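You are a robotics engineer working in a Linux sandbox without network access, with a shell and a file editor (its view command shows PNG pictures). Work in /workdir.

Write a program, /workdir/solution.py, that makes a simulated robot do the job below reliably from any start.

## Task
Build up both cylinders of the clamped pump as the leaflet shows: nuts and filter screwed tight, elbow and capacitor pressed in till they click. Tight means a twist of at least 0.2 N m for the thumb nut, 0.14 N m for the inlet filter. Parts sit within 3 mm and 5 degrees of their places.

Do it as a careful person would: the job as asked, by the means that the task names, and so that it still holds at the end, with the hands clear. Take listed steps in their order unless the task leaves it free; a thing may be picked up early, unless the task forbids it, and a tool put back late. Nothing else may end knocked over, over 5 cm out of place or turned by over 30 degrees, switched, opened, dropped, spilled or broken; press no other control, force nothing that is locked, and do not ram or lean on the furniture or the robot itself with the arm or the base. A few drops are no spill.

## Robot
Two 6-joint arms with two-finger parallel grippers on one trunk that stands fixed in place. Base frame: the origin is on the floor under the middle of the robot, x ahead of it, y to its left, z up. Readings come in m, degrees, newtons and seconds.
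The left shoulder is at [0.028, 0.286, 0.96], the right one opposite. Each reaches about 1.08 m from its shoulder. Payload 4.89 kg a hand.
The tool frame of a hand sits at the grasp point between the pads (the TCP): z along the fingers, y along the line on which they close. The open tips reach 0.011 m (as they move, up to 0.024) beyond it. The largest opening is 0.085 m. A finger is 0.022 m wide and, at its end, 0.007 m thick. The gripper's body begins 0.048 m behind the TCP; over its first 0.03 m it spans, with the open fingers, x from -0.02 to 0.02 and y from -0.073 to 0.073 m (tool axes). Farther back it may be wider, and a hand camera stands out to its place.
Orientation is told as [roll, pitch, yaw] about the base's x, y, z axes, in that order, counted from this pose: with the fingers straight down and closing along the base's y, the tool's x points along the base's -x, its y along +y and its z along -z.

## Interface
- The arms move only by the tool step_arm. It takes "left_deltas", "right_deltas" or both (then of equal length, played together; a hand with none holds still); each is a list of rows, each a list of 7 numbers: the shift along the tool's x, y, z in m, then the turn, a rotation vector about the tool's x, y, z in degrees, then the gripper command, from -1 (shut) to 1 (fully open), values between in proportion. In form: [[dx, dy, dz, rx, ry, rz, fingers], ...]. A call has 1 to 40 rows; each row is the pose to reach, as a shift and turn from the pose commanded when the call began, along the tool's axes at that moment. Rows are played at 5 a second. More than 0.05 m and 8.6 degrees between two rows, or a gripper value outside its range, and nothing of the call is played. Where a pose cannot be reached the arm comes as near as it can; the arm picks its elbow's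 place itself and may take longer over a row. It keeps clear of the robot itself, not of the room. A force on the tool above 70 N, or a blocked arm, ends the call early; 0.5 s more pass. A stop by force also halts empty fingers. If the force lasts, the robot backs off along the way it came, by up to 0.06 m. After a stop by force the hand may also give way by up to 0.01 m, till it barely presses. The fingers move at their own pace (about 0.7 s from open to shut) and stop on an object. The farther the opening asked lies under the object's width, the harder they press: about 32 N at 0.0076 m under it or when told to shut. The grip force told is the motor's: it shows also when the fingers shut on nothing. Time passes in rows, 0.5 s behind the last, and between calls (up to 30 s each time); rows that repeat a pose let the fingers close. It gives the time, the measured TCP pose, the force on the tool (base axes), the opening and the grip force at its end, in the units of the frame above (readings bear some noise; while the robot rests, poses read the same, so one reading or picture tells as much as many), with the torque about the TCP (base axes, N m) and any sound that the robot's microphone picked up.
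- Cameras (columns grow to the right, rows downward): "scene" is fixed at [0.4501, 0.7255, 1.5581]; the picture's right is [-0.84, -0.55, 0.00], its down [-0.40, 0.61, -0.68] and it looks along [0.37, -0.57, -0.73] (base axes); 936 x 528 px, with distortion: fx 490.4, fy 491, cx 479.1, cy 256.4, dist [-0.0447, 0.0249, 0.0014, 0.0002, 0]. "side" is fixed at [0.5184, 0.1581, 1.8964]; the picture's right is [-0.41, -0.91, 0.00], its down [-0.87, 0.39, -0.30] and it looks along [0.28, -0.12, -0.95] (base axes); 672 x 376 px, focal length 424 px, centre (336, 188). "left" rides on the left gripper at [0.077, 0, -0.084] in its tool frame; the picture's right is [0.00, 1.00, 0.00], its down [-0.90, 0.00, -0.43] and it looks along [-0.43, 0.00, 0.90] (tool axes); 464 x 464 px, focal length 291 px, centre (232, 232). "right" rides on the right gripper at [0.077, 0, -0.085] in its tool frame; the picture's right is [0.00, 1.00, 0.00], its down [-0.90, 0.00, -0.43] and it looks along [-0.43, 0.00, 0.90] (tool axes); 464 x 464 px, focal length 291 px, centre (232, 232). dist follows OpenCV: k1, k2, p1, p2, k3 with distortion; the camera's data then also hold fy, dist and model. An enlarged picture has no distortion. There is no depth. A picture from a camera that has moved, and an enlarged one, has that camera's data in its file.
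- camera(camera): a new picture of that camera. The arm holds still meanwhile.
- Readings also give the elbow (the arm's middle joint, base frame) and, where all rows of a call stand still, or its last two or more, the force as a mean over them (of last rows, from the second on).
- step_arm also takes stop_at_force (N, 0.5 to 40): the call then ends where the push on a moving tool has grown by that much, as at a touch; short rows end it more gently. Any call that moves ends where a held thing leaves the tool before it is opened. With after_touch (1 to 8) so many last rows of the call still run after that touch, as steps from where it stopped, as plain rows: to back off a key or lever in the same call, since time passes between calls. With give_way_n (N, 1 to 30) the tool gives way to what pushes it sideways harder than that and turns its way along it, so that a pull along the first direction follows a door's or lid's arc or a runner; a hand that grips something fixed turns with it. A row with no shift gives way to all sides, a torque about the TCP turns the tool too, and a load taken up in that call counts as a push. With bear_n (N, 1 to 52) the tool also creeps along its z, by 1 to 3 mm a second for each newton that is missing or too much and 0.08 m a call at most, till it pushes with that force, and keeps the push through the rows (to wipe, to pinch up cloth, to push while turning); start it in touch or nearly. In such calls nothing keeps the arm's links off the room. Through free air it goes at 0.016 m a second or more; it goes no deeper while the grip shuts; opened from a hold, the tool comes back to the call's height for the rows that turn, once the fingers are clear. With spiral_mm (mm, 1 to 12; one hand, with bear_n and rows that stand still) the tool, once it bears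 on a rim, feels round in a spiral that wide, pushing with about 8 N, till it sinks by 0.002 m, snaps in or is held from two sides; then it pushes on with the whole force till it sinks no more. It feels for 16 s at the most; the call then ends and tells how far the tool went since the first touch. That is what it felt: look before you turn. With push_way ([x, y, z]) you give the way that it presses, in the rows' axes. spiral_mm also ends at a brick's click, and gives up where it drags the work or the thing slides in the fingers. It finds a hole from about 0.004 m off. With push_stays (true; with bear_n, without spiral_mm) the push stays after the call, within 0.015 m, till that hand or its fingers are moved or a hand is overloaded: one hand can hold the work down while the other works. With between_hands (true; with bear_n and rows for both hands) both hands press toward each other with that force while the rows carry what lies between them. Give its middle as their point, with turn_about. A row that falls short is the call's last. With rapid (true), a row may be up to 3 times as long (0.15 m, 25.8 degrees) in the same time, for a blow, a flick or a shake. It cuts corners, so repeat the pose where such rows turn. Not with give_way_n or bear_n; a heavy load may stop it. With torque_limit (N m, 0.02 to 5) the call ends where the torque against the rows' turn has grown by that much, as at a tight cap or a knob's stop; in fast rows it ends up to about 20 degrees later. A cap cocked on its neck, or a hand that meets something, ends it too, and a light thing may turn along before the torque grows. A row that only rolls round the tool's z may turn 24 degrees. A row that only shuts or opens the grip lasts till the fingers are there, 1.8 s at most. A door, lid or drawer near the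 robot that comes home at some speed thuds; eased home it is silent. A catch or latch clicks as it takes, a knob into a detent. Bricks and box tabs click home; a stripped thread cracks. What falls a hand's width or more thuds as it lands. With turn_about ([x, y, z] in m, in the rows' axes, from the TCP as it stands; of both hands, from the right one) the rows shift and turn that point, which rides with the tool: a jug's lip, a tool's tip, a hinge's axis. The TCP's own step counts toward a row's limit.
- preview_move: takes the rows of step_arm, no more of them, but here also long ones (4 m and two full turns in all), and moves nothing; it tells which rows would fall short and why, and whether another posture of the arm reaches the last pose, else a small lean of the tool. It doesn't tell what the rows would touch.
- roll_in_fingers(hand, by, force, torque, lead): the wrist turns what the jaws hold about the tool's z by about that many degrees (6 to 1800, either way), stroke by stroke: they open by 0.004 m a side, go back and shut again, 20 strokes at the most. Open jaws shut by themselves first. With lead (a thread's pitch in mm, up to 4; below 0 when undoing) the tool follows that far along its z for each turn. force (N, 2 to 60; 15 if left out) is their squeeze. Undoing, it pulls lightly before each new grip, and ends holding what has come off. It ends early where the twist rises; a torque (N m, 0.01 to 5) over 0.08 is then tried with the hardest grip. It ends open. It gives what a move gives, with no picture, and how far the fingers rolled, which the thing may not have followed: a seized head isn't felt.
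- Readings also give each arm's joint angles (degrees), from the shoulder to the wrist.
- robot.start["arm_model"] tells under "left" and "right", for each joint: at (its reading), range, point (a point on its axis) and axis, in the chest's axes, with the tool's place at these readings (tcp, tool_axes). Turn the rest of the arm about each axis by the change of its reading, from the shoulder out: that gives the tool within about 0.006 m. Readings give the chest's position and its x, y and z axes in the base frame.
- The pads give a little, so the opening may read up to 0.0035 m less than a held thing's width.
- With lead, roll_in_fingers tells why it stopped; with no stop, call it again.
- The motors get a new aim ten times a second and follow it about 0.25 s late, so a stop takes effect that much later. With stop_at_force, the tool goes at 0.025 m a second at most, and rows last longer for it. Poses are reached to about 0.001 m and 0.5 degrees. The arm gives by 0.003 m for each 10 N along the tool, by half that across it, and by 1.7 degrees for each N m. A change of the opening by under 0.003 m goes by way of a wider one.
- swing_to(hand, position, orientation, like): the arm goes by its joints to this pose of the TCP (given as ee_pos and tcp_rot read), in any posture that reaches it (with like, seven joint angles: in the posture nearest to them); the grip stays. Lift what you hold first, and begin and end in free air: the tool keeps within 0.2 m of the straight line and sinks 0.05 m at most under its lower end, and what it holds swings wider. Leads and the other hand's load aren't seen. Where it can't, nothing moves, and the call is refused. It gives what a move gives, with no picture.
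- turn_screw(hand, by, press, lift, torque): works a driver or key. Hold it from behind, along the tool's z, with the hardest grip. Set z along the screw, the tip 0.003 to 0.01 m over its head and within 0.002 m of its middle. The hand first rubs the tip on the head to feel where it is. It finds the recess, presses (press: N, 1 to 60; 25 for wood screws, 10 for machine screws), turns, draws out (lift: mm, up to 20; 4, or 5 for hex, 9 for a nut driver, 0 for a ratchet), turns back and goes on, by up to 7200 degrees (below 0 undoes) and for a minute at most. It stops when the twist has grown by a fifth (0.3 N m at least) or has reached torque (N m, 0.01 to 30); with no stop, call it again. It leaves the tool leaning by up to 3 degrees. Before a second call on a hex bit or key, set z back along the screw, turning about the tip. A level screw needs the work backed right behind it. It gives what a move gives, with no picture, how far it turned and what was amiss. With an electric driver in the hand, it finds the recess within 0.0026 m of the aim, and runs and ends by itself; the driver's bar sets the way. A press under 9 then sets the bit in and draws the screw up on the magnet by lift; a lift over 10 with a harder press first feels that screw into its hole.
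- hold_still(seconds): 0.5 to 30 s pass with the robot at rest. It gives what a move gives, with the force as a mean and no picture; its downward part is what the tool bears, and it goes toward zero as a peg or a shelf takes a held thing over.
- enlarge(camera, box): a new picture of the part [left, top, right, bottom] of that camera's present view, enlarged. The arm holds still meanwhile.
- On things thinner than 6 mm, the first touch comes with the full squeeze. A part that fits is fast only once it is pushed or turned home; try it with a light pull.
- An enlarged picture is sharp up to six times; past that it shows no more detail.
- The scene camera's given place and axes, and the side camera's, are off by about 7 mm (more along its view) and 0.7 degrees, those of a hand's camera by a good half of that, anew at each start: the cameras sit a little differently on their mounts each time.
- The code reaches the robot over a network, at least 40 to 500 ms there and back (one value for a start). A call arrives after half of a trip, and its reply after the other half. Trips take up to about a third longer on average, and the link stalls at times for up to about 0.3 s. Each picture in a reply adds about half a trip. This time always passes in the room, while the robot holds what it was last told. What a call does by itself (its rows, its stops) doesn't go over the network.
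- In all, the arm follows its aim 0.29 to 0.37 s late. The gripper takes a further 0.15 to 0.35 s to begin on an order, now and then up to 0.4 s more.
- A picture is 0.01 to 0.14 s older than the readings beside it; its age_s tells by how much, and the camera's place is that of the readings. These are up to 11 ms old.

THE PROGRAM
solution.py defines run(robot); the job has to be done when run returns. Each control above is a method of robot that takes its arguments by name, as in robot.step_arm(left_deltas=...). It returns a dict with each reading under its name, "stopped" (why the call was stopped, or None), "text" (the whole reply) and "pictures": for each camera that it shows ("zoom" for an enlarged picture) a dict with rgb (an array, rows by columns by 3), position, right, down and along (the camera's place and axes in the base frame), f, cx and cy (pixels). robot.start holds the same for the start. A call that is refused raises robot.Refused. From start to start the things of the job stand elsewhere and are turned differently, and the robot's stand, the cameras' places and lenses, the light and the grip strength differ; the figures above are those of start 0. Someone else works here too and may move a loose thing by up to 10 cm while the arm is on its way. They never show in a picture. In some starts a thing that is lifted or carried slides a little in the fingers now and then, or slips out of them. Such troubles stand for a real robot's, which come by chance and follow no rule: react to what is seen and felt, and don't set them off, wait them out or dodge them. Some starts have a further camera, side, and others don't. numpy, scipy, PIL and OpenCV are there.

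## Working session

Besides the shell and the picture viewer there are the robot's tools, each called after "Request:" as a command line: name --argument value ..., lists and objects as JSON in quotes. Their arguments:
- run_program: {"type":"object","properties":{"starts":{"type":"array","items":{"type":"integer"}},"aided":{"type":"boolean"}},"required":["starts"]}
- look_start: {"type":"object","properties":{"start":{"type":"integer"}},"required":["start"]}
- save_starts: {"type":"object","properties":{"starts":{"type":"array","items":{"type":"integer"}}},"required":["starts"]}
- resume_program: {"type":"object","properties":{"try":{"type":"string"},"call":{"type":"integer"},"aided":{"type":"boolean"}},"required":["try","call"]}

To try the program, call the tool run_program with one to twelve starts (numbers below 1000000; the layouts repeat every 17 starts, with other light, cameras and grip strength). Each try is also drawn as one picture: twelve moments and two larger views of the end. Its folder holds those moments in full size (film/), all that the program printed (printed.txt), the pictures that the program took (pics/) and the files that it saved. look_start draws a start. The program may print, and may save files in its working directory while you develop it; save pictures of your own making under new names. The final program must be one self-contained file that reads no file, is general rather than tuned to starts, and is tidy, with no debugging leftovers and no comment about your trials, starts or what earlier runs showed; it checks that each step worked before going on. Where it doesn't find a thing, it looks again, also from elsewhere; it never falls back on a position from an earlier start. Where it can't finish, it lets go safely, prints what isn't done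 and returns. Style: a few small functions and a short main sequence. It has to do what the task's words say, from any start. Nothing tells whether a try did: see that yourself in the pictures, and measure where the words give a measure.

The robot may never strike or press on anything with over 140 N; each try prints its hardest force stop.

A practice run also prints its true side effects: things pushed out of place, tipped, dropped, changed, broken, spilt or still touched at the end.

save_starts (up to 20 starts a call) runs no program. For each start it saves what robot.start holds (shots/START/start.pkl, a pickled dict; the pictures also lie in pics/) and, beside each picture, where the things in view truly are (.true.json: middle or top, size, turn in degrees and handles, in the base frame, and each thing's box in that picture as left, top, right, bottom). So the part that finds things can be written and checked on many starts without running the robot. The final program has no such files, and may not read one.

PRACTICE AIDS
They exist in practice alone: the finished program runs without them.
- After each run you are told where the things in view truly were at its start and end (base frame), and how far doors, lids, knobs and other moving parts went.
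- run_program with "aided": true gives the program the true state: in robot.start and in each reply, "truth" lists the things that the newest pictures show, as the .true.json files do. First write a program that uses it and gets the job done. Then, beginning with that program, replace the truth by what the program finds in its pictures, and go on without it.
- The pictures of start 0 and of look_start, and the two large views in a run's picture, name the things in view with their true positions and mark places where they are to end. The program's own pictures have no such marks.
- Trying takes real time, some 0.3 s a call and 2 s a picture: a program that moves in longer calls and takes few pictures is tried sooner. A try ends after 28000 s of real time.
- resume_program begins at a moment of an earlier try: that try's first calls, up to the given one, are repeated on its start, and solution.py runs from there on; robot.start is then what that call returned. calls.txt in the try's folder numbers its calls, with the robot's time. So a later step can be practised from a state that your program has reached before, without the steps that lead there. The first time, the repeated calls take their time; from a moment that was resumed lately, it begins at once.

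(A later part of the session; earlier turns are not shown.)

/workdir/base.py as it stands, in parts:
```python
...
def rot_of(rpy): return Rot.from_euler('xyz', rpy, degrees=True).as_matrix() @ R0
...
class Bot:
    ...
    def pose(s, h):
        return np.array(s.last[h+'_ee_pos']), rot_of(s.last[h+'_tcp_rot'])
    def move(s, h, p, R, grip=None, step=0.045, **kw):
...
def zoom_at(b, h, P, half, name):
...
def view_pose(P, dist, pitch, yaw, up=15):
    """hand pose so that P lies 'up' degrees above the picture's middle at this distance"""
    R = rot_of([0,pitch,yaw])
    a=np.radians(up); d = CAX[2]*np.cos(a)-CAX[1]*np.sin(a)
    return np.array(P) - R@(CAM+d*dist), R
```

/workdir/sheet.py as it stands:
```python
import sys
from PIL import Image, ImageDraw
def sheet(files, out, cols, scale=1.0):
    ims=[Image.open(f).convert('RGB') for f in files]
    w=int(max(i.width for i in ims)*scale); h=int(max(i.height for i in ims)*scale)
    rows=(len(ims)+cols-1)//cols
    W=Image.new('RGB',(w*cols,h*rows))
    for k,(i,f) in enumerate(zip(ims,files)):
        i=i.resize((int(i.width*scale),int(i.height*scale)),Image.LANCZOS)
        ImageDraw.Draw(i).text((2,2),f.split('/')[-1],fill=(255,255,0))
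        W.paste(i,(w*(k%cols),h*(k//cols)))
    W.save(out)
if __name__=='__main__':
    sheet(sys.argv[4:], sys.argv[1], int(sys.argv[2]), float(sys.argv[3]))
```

View /workdir/tmp/a.png

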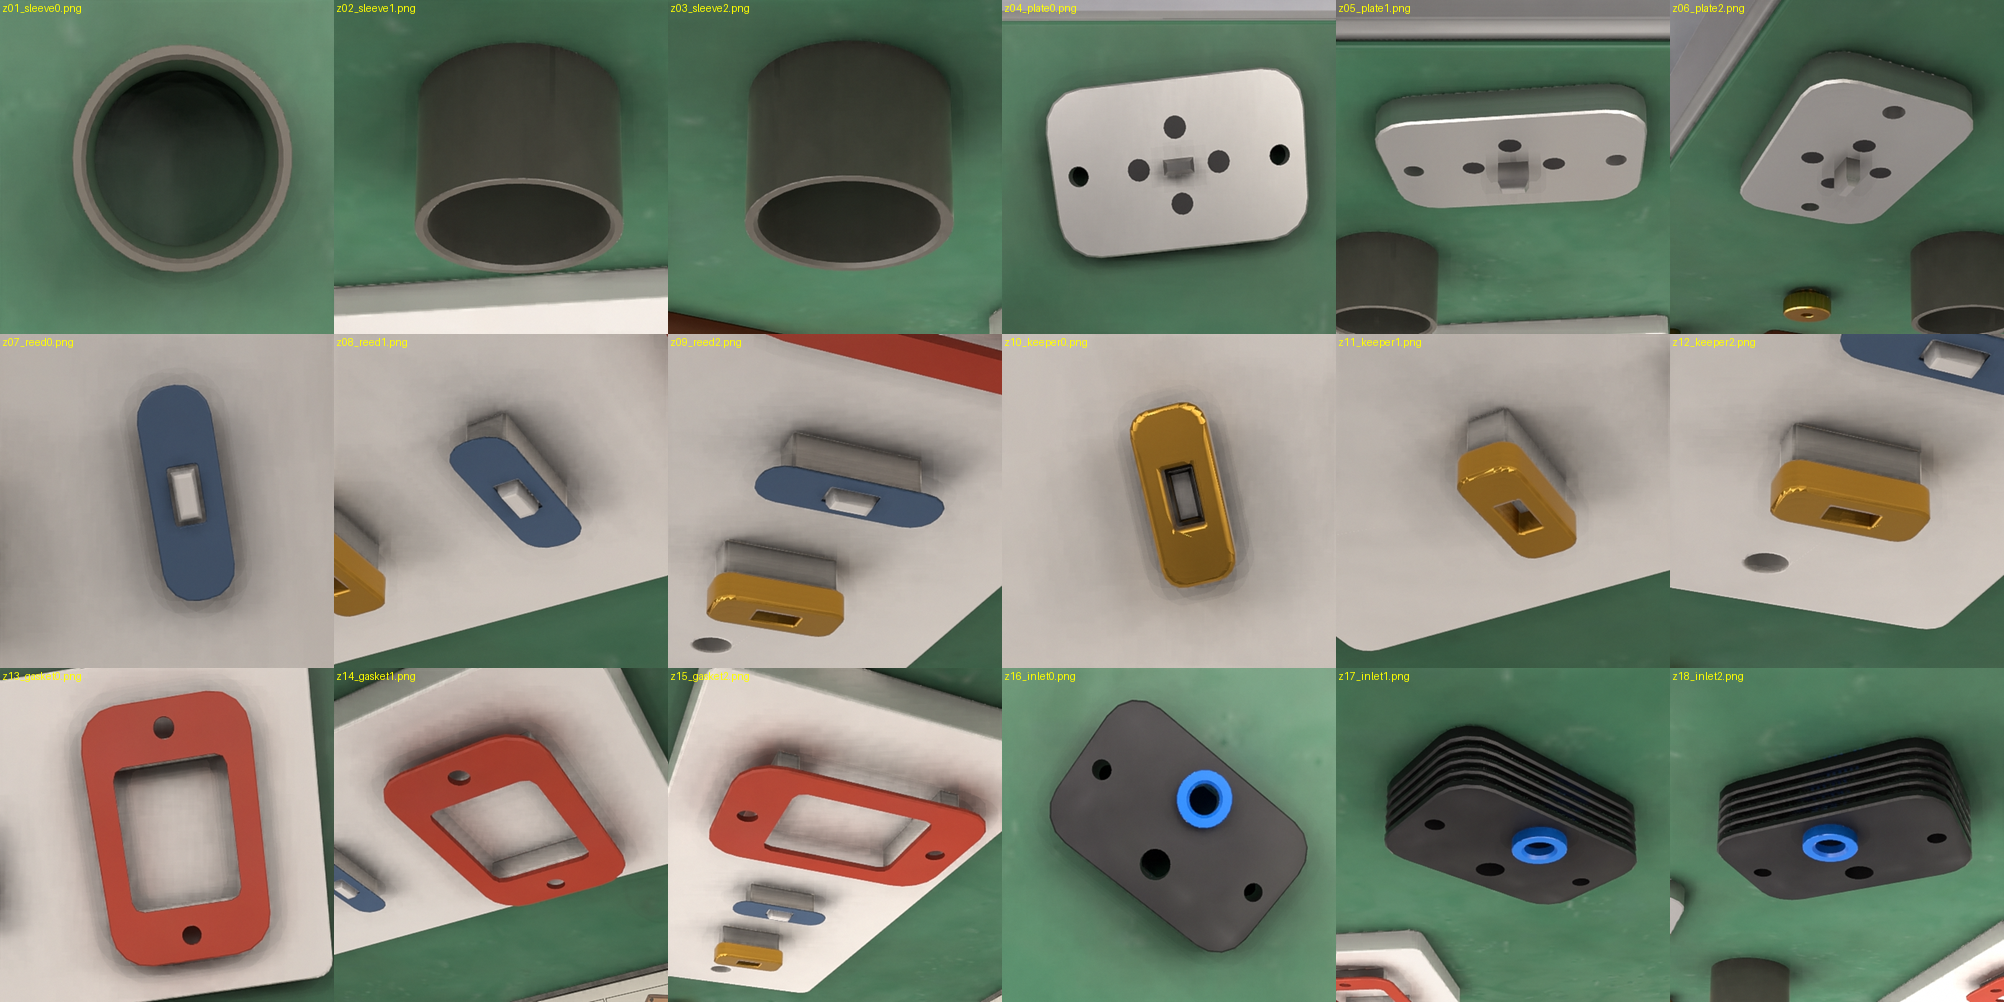

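View /workdir/tmp/b.png

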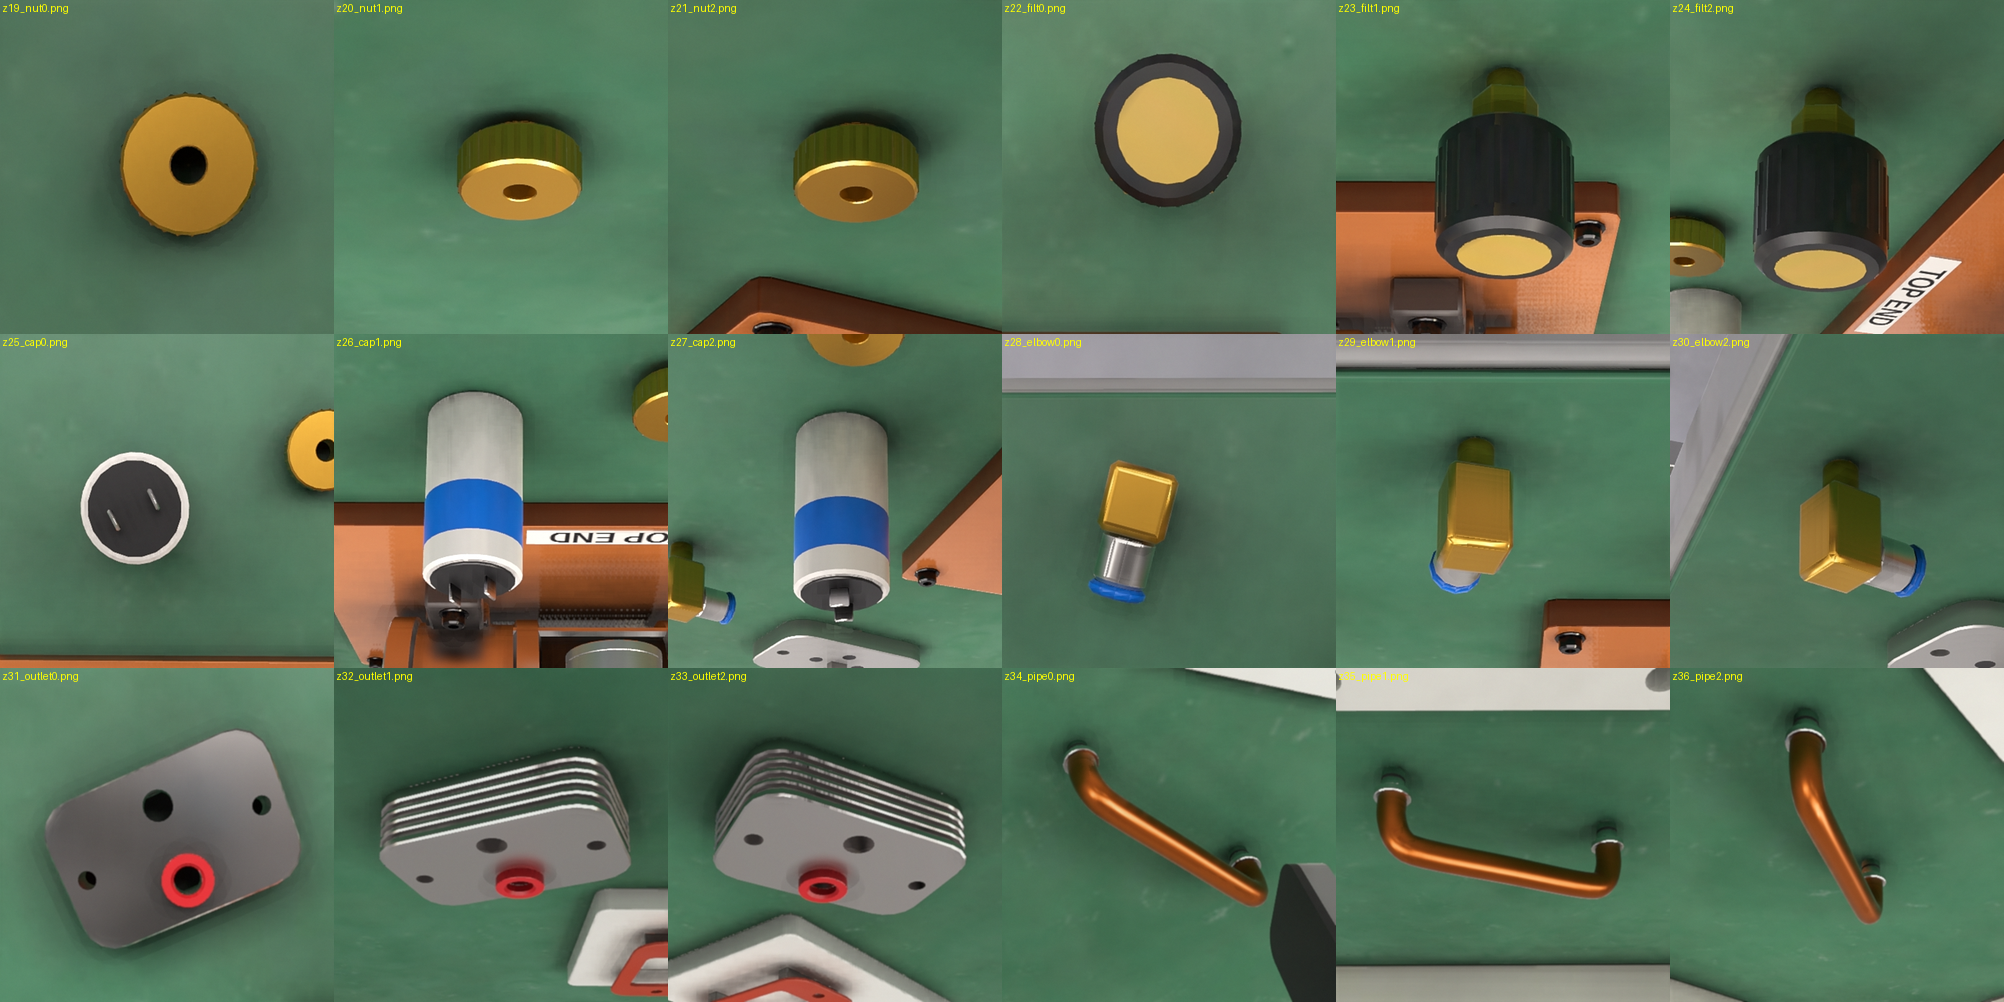

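```bash
cd /workdir; ls -la --time-style=full-iso runs/005_start0 | head -20; ls -la --time-style=full-iso runs/005_start0 | tail -3; python3 - <<'EOF'
import pickle, numpy as np
for s in range(17):
    d=pickle.load(open(f'/workdir/shots/{s}/start.pkl','rb'))
    P=d['pictures']
    print(s, d['chest position'], d['left_ee_pos'], d['right_ee_pos'], d['left_tcp_rot'], 'scene',P['scene']['position'],P['scene']['f'],P['scene']['rgb'].shape, 'side' in P, P['left']['f'],P['right']['f'],P['left']['rgb'].shape, [k for k in P['left'] if k not in P['right'] or k in ('dist','fy')])
    if s<3: print(d['arm_model']['left'])
EOF
```

```text
total 31936
drwxr-xr-x 4 agent agent     4096 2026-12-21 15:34:57.521279236 +0000 .
drwxr-xr-x 6 agent agent     4096 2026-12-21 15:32:20.805273835 +0000 ..
-rw-r--r-- 1 agent agent     1394 1970-01-01 00:00:00.000000000 +0000 calls.txt
drwxr-xr-x 2 agent agent     4096 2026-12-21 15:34:57.501279236 +0000 film
-rw-r--r-- 1 agent agent  1403331 1970-01-01 00:00:00.000000000 +0000 film.png
drwxr-xr-x 2 agent agent     4096 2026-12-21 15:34:45.666945419 +0000 pics
-rw-r--r-- 1 agent agent      383 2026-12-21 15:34:44.325278782 +0000 printed.txt
-rw-r--r-- 1 agent agent 23354270 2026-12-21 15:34:45.765278831 +0000 shots.pkl
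-rw-r--r-- 1 agent agent     3423 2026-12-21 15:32:20.814951039 +0000 solution.py
-rw-r--r-- 1 agent agent   211778 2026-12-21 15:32:28.477274100 +0000 z01_sleeve0.png
-rw-r--r-- 1 agent agent   198957 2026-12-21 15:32:31.621274208 +0000 z02_sleeve1.png
-rw-r--r-- 1 agent agent   197171 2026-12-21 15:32:35.193274331 +0000 z03_sleeve2.png
-rw-r--r-- 1 agent agent   209132 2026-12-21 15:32:38.657274450 +0000 z04_plate0.png
-rw-r--r-- 1 agent agent   206102 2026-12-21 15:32:42.221274573 +0000 z05_plate1.png
-rw-r--r-- 1 agent agent   221552 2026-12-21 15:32:45.277274679 +0000 z06_plate2.png
-rw-r--r-- 1 agent agent   207928 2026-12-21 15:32:49.317274818 +0000 z07_reed0.png
-rw-r--r-- 1 agent agent   214503 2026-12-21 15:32:52.377274923 +0000 z08_reed1.png
-rw-r--r-- 1 agent agent   217264 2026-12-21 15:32:56.029275049 +0000 z09_reed2.png
-rw-r--r-- 1 agent agent   221514 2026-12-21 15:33:00.125275190 +0000 z10_keeper0.png
-rw-r--r-- 1 agent agent   212185 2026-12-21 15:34:38.553278583 +0000 z34_pipe0.png
-rw-r--r-- 1 agent agent   201302 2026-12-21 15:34:41.853278696 +0000 z35_pipe1.png
-rw-r--r-- 1 agent agent   210936 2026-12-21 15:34:45.701278829 +0000 z36_pipe2.png
0 [0.0001, 0.0001, 0.9601] [0.5351, 0.1673, 1.0905] [0.5321, -0.3033, 1.1196] [0.0, 0.0, 0.0] scene [0.4501 0.7255 1.5581] 490.4 (528, 936, 3) True 291.2 291.2 (464, 464, 3) []
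{'at': [13.59, 4.38, 0.0, 93.15, 97.55, 89.99, 13.6], 'range': [[-170.0, 170.0], [-95.0, 112.0], [0.0, 0.0], [2.0, 164.0], [-66.0, 273.0], [-170.0, 170.0], [-175.0, 175.0]], 'point': [[0.06, 0.42, 0.0], [0.0276, 0.2859, 0.0], [0.0276, 0.2859, 0.0], [0.0899, 0.4056, 0.4238], [0.4676, 0.3142, 0.3724], [0.4378, 0.1908, 0.3724], [0.535, 0.1673, 0.2724]], 'axis': [[0.0, 0.0, -1.0], [0.235, 0.972, 0.0], [0.0, 0.0, 0.0], [0.235, 0.972, 0.0], [-0.235, -0.972, 0.0], [0.972, -0.235, 0.0002], [-0.0002, 0.0003, 1.0]], 'slides': [False, False, False, False, False, False, False], 'tcp': [0.535, 0.1672, 0.1304], 'tool_axes': [[-1.0, -0.0002, -0.0002], [-0.0002, 1.0, -0.0003], [0.0002, -0.0003, -1.0]]}
1 [0.0, -0.0001, 0.9599] [0.6279, 0.4651, 1.0553] [0.4735, -0.0284, 1.1357] [0.0, 0.0, 0.0] scene [ 0.4706 -0.5839  1.4356] 521.1 (528, 936, 3) True 291.2 291.2 (464, 464, 3) []
{'at': [-18.18, 9.51, 0.0, 92.56, 102.07, 90.0, -18.2], 'range': [[-170.0, 170.0], [-95.0, 112.0], [0.0, 0.0], [2.0, 164.0], [-66.0, 273.0], [-170.0, 170.0], [-175.0, 175.0]], 'point': [[0.06, 0.42, 0.0], [0.103, 0.2889, 0.0], [0.103, 0.2889, 0.0], [0.1289, 0.4352, 0.4192], [0.4931, 0.5548, 0.3372], [0.5327, 0.4342, 0.3372], [0.6277, 0.4653, 0.2372]], 'axis': [[0.0, 0.0, -1.0], [-0.3119, 0.9501, 0.0], [0.0, 0.0, 0.0], [-0.3119, 0.9501, 0.0], [0.3119, -0.9501, 0.0], [0.9501, 0.3119, 0.0001], [-0.0001, 0.0, 1.0]], 'slides': [False, False, False, False, False, False, False], 'tcp': [0.6277, 0.4653, 0.0952], 'tool_axes': [[-1.0, 0.0004, -0.0001], [0.0004, 1.0, 0.0], [0.0001, 0.0, -1.0]]}
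2 [-0.0, -0.0, 0.9598] [0.5443, 0.1337, 1.0868] [0.5437, -0.4511, 1.1263] [0.0, 0.0, 0.0] scene [0.4153 0.4805 1.9808] 684.9 (528, 936, 3) True 291.2 291.2 (464, 464, 3) []
{'at': [16.79, 7.81, 0.0, 89.83, 97.66, 89.99, 16.8], 'range': [[-170.0, 170.0], [-95.0, 112.0], [0.0, 0.0], [2.0, 164.0], [-66.0, 273.0], [-170.0, 170.0], [-175.0, 175.0]], 'point': [[0.06, 0.42, 0.0], [0.0201, 0.2879, 0.0], [0.0201, 0.2879, 0.0], [0.1133, 0.3966, 0.4211], [0.4852, 0.2844, 0.3689], [0.4485, 0.1628, 0.3689], [0.5443, 0.1339, 0.269]], 'axis': [[0.0, 0.0, -1.0], [0.2889, 0.9574, 0.0], [0.0, 0.0, 0.0], [0.2889, 0.9574, 0.0], [-0.2889, -0.9574, 0.0], [0.9574, -0.2889, 0.0003], [-0.0002, 0.0003, 1.0]], 'slides': [False, False, False, False, False, False, False], 'tcp': [0.5443, 0.1338, 0.1269], 'tool_axes': [[-1.0, -0.0002, -0.0002], [-0.0002, 1.0, -0.0003], [0.0002, -0.0003, -1.0]]}
3 [0.0001, 0.0001, 0.96] [0.5481, 0.1175, 1.1242] [0.5752, -0.4464, 1.1175] [0.0, 0.0, 0.0] scene [ 0.6301 -0.8773  1.454 ] 503.5 (528, 936, 3) True 291.2 291.2 (464, 464, 3) []
4 [-0.0, 0.0002, 0.96] [0.5527, 0.0927, 1.1272] [0.6291, -0.3928, 1.1109] [0.0, 0.0, 0.0] scene [0.2285 0.917  1.788 ] 684.9 (528, 936, 3) True 291.2 291.2 (464, 464, 3) []
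5 [0.0, 0.0, 0.9601] [0.5657, 0.1823, 1.0809] [0.506, -0.241, 1.1484] [0.0, 0.0, 0.0] scene [ 0.2065 -0.7489  1.4871] 537.6 (528, 936, 3) True 291.2 291.2 (464, 464, 3) []
6 [0.0001, -0.0, 0.9598] [0.3461, 0.4411, 1.1451] [0.5578, 0.0535, 1.0578] [0.0, 0.0, 0.0] scene [-0.3949  0.9688  1.6245] 684.9 (528, 936, 3) True 291.2 291.2 (464, 464, 3) []
7 [-0.0, 0.0002, 0.96] [0.613, 0.354, 1.116] [0.541, -0.146, 1.0698] [0.0, 0.0, 0.0] scene [0.1219 1.4561 1.8346] 684.9 (528, 936, 3) True 291.2 291.2 (464, 464, 3) []
8 [-0.0002, 0.0002, 0.9601] [0.524, 0.1995, 1.0771] [0.5559, -0.3041, 1.0694] [0.0, 0.0, 0.0] scene [ 1.1087 -0.5264  1.7161] 516.4 (528, 936, 3) True 291.2 291.2 (464, 464, 3) []
9 [0.0001, 0.0, 0.9601] [0.4737, 0.0209, 1.116] [0.4719, -0.5251, 1.1146] [0.0, 0.0, 0.0] scene [ 0.2433 -0.9688  2.0346] 632.8 (528, 936, 3) True 291.2 291.2 (464, 464, 3) []
10 [0.0001, 0.0001, 0.96] [0.5339, 0.1706, 1.05] [0.5083, -0.2365, 1.1534] [0.0, 0.0, 0.0] scene [0.2942 0.9661 1.7149] 684.9 (528, 936, 3) True 291.2 291.2 (464, 464, 3) []
11 [0.0001, 0.0001, 0.9599] [0.5336, 0.1711, 1.1051] [0.4871, -0.2771, 1.0963] [0.0, 0.0, 0.0] scene [ 1.0021 -0.7218  1.6916] 487.4 (528, 936, 3) True 291.2 291.2 (464, 464, 3) []
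12 [0.0002, 0.0002, 0.9601] [0.5413, 0.1462, 1.0804] [0.5983, -0.3159, 1.1052] [0.0, 0.0, 0.0] scene [0.4917 0.5929 1.7379] 529.3 (528, 936, 3) True 291.2 291.2 (464, 464, 3) []
13 [-0.0001, 0.0002, 0.96] [0.3827, -0.0632, 1.078] [0.5189, -0.6184, 1.0883] [0.0, 0.0, 0.0] scene [0.4812 0.2283 1.7131] 506.1 (528, 936, 3) True 291.2 291.2 (464, 464, 3) []
14 [-0.0002, 0.0001, 0.9601] [0.546, 0.1273, 1.1308] [0.6365, -0.3841, 1.0594] [0.0, 0.0, 0.0] scene [0.6435 0.4329 1.6524] 532.0 (528, 936, 3) True 291.2 291.2 (464, 464, 3) []
15 [0.0, 0.0001, 0.96] [0.5489, 0.1142, 1.1373] [0.4838, -0.3514, 1.1184] [0.0, 0.0, 0.0] scene [ 0.7454 -0.8028  1.6503] 484.0 (528, 936, 3) True 291.2 291.2 (464, 464, 3) []
16 [0.0001, -0.0002, 0.96] [0.5441, 0.1348, 1.0908] [0.5844, -0.4481, 1.084] [0.0, 0.0, 0.0] scene [ 0.6192 -1.0204  1.5461] 459.0 (528, 936, 3) True 291.2 291.2 (464, 464, 3) []
```

```bash
cd /workdir; python3 sheet.py tmp/a.png 4 0.53 $(for s in 1 2 3 4 5 6 7 8 9 10 11 12 13 14 15 16; do echo shots/$s/pics/000_scene.png; done)
```

```text
(no output)
```

View /workdir/tmp/a.png

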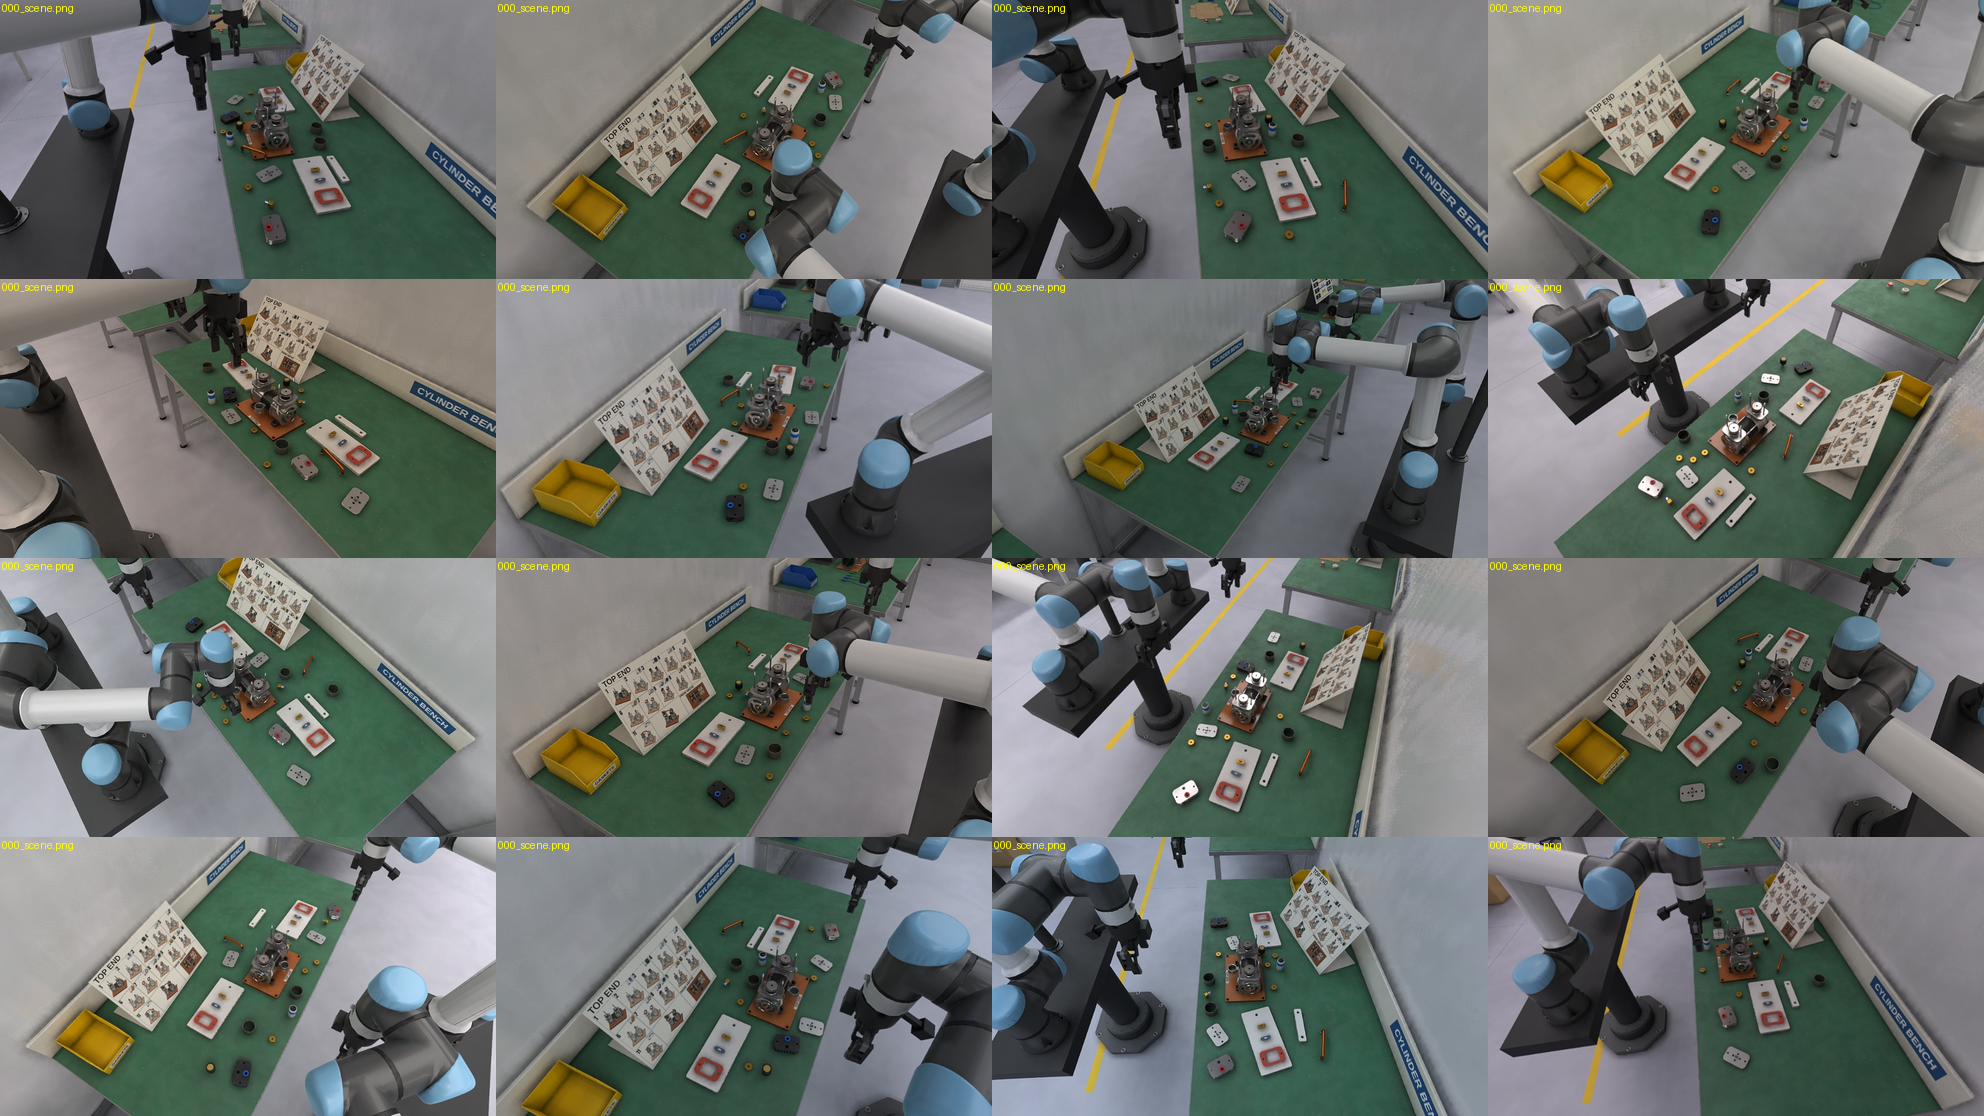

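```bash
cd /workdir; cat base.py > solution.py
cat >> solution.py <<'EOF'
def run(robot):
    b = Bot(robot)
    b.move('right', [0.45,-0.62,1.1], rot_of([0,0,0]))
    P = [0.621,0.337,0.728]
    for k,(pitch,yaw,dist,up) in enumerate([(10,0,0.24,15),(0,0,0.18,0),(0,60,0.2,-10),(0,120,0.2,10),(0,-60,0.2,10),(0,-120,0.2,-10),(-30,-90,0.2,25),(-20,90,0.3,25),(20,0,0.35,0)]):
        p,R = view_pose(P,dist,pitch,yaw,up)
        r=b.move('left',p,R)
        print(np.round(np.array(r['left_ee_pos'])-p,4), np.round(Rot.from_matrix(R.T@b.pose('left')[1]).as_rotvec(degrees=True),2))
        r=b.last=robot.hold_still(seconds=0.5)
        print('  ',np.round(np.array(r['left_ee_pos'])-p,4), np.round(Rot.from_matrix(R.T@b.pose('left')[1]).as_rotvec(degrees=True),2))
        r=b.move('left',p,R)
        print('  ',np.round(np.array(r['left_ee_pos'])-p,4), np.round(Rot.from_matrix(R.T@b.pose('left')[1]).as_rotvec(degrees=True),2))
        r=b.move('left',p,R)
        print('  ',np.round(np.array(r['left_ee_pos'])-p,4), np.round(Rot.from_matrix(R.T@b.pose('left')[1]).as_rotvec(degrees=True),2))
        zoom_at(b,'left',P,0.055,'plate%d'%k)
    b.move('left',[0.65,0.2,1.05],rot_of([0,0,0]))
    C = np.array([0.80,0.09,0.87])
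    for k,(pitch,yaw,dist,up) in enumerate([(0,0,0.24,15),(0,-90,0.24,15),(0,60,0.24,0),(-35,-30,0.24,15),(-40,-90,0.24,15)]):
        p,R = view_pose(C,dist,pitch,yaw,up)
        b.move('left',p,R); b.last=robot.hold_still(seconds=0.5)
        zoom_at(b,'left',C,0.065,'pumpL%d'%k)
        zoom_at(b,'left',C+[0,-0.13,0],0.065,'pumpR%d'%k)
        zoom_at(b,'left',[0.73,0.025,0.78],0.04,'clip%d'%k)
    b.move('left',[0.6,0.3,1.0],rot_of([0,0,0]))
    for g in (1,0.5,0.2,-0.3,-0.6,-1):
        r=b.move('left',[0.6,0.3,1.0],rot_of([0,0,0]),grip=g); print(g,r['left_finger_gap'],r['left_grasp_force'],r['clock'])
        r=robot.hold_still(seconds=1); print(g,r['left_finger_gap'],r['left_grasp_force'],r['clock'])
        robot.camera(camera='left')
    print(r['text'])
    print(robot.preview_move(left_deltas=[[-0.5,0,0.2,0,0,0,1]]))
EOF
```

```text
(no output)
```

Request:
run_program --starts '[0]' --aided true

```text
start 0: the program ran to its end; ended at 136 s after 92 calls; force stops 0; side effects: none; picture: runs/006_start0/film.png
truly, at the start (base frame, m): short sleeve middle [0.718, 0.278, 0.737], turned 160.0 degrees; ported valve plate middle [0.621, 0.337, 0.73], turned 6.0 degrees; valve reed middle [0.874, 0.313, 0.742], turned -82.0 degrees; reed keeper middle [0.881, 0.266, 0.744], turned -82.0 degrees; head gasket middle [0.863, 0.384, 0.742], turned -82.0 degrees; inlet head middle [0.674, 0.474, 0.733], turned -38.0 degrees; short sleeve middle [0.896, -0.046, 0.737], turned -1.0 degrees; ported valve plate middle [0.702, -0.238, 0.73], turned -103.0 degrees; valve reed middle [0.889, -0.286, 0.742], turned -92.0 degrees; reed keeper middle [0.89, -0.238, 0.744], turned -92.0 degrees; head gasket middle [0.886, -0.358, 0.742],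 turned -92.0 degrees; outlet head middle [0.76, -0.449, 0.733], turned 22.0 degrees; cross pipe middle [1.065, -0.234, 0.74], turned -114.0 degrees; thumb nut middle [0.68, 0.192, 0.726], turned 63.0 degrees; thumb nut middle [0.905, 0.092, 0.726], turned -86.0 degrees; thumb nut middle [0.62, 0.007, 0.726], turned -75.0 degrees
truly, at the end (base frame, m): short sleeve middle [0.718, 0.278, 0.737], turned 160.0 degrees; ported valve plate middle [0.621, 0.337, 0.73], turned 6.0 degrees; valve reed middle [0.874, 0.313, 0.742], turned -82.0 degrees; reed keeper middle [0.881, 0.266, 0.744], turned -82.0 degrees; head gasket middle [0.863, 0.384, 0.742], turned -82.0 degrees; inlet head middle [0.674, 0.474, 0.733], turned -38.0 degrees; short sleeve middle [0.896, -0.046, 0.737], turned -1.0 degrees; ported valve plate middle [0.702, -0.238, 0.73], turned -103.0 degrees; valve reed middle [0.889, -0.286, 0.742], turned -92.0 degrees; reed keeper middle [0.89, -0.238, 0.744], turned -92.0 degrees; head gasket middle [0.886, -0.358, 0.742], turned -92.0 degrees; outlet head middle [0.76, -0.449, 0.733], turned 22.0 degrees; cross pipe middle [1.065, -0.234, 0.74], turned -114.0 degrees; thumb nut middle [0.68, 0.192, 0.726], turned 63.0 degrees; thumb nut middle [0.905, 0.092, 0.726], turned -86.0 degrees; thumb nut middle [0.62, 0.007, 0.726], turned -75.0 degrees
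from here)', 'left hand would fall short': 'row 1 (row 1: joint 3 at its end (1 is at the shoulder); short by 0.14 m and 0.0 degrees; no clear posture reaches the last pose from here)', 'truth': [{'name': 'short sleeve', 'centre': [0.718, 0.278, 0.737], 'size': [0.05, 0.05, 0.034], 'yaw': 160.0, 'tilt': 0, 'foot_top_z': [0.72, 0.754]}, {'name': 'ported valve plate', 'centre': [0.621, 0.337, 0.73], 'size': [0.056, 0.086, 0.02], 'yaw': 6.0, 'tilt': 0, 'foot_top_z': [0.72, 0.739]}, {'name': 'valve reed', 'centre': [0.874, 0.313, 0.742], 'size': [0.014, 0.04, 0.001], 'yaw': -82.0, 'tilt': 0, 'foot_top_z': [0.741, 0.742]}, {'name': 'reed keeper', 'centre': [0.881, 0.266, 0.744], 'size': [0.014, 0.032, 0.007], 'yaw': -82.0, 'tilt': 0, 'foot_top_z': [0.741, 0.748]}, {'name': 'head gasket', 'centre': [0.863, 0.384, 0.742], 'size': [0.056, 0.086, 0.002], 'yaw': -82.0, 'tilt': 0, 'foot_top_z': [0.741, 0.743]}, {'name': 'inlet head', 'centre': [0.674, 0.474, 0.733], 'size': [0.056, 0.086, 0.026], 'yaw': -38.0, 'tilt': 0, 'foot_top_z': [0.72, 0.746]}, {'name': 'short sleeve', 'centre': [0.896, -0.046, 0.737], 'size': [0.05, 0.05, 0.034], 'yaw': -1.0, 'tilt': 0, 'foot_top_z': [0.72, 0.754]}, {'name': 'ported valve plate', 'centre': [0.702, -0.238, 0.73], 'size': [0.056, 0.086, 0.02], 'yaw': -103.0, 'tilt': 0, 'foot_top_z': [0.72, 0.739]}, {'name': 'valve reed', 'centre': [0.889, -0.286, 0.742], 'size': [0.014, 0.04, 0.001], 'yaw': -92.0, 'tilt': 0, 'foot_top_z': [0.741, 0.742]}, {'name': 'reed keeper', 'centre': [0.89, -0.238, 0.744], 'size': [0.014, 0.032, 0.007], 'yaw': -92.0, 'tilt': 0, 'foot_top_z': [0.741, 0.748]}, {'name': 'head gasket', 'centre': [0.886, -0.358, 0.742], 'size': [0.056, 0.086, 0.002], 'yaw': -92.0, 'tilt': 0, 'foot_top_z': [0.741, 0.743]}, {'name': 'outlet head',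 'centre': [0.76, -0.449, 0.733], 'size': [0.056, 0.086, 0.026], 'yaw': 22.0, 'tilt': 0, 'foot_top_z': [0.72, 0.746]}, {'name': 'cross pipe', 'centre': [1.065, -0.234, 0.74], 'size': [0.118, 0.015, 0.04], 'yaw': -114.0, 'tilt': 0, 'foot_top_z': [0.72, 0.76]}, {'name': 'thumb nut', 'centre': [0.68, 0.192, 0.726], 'size': [0.025, 0.025, 0.012], 'yaw': 63.0, 'tilt': 0, 'foot_top_z': [0.72, 0.732]}, {'name': 'thumb nut', 'centre': [0.905, 0.092, 0.726], 'size': [0.025, 0.025, 0.012], 'yaw': -86.0, 'tilt': 0, 'foot_top_z': [0.72, 0.732]}, {'name': 'thumb nut', 'centre': [0.62, 0.007, 0.726], 'size': [0.025, 0.025, 0.012], 'yaw': -75.0, 'tilt': 0, 'foot_top_z': [0.72, 0.732]}], 'pictures': {}}
```

```bash
cd /workdir; d=$(ls -d runs/* | tail -1); python3 sheet.py tmp/a.png 6 0.7 $(ls $d/z*.png) $(ls $d/pics/*_left.png | tail -6)
```

```text
(no output)
```

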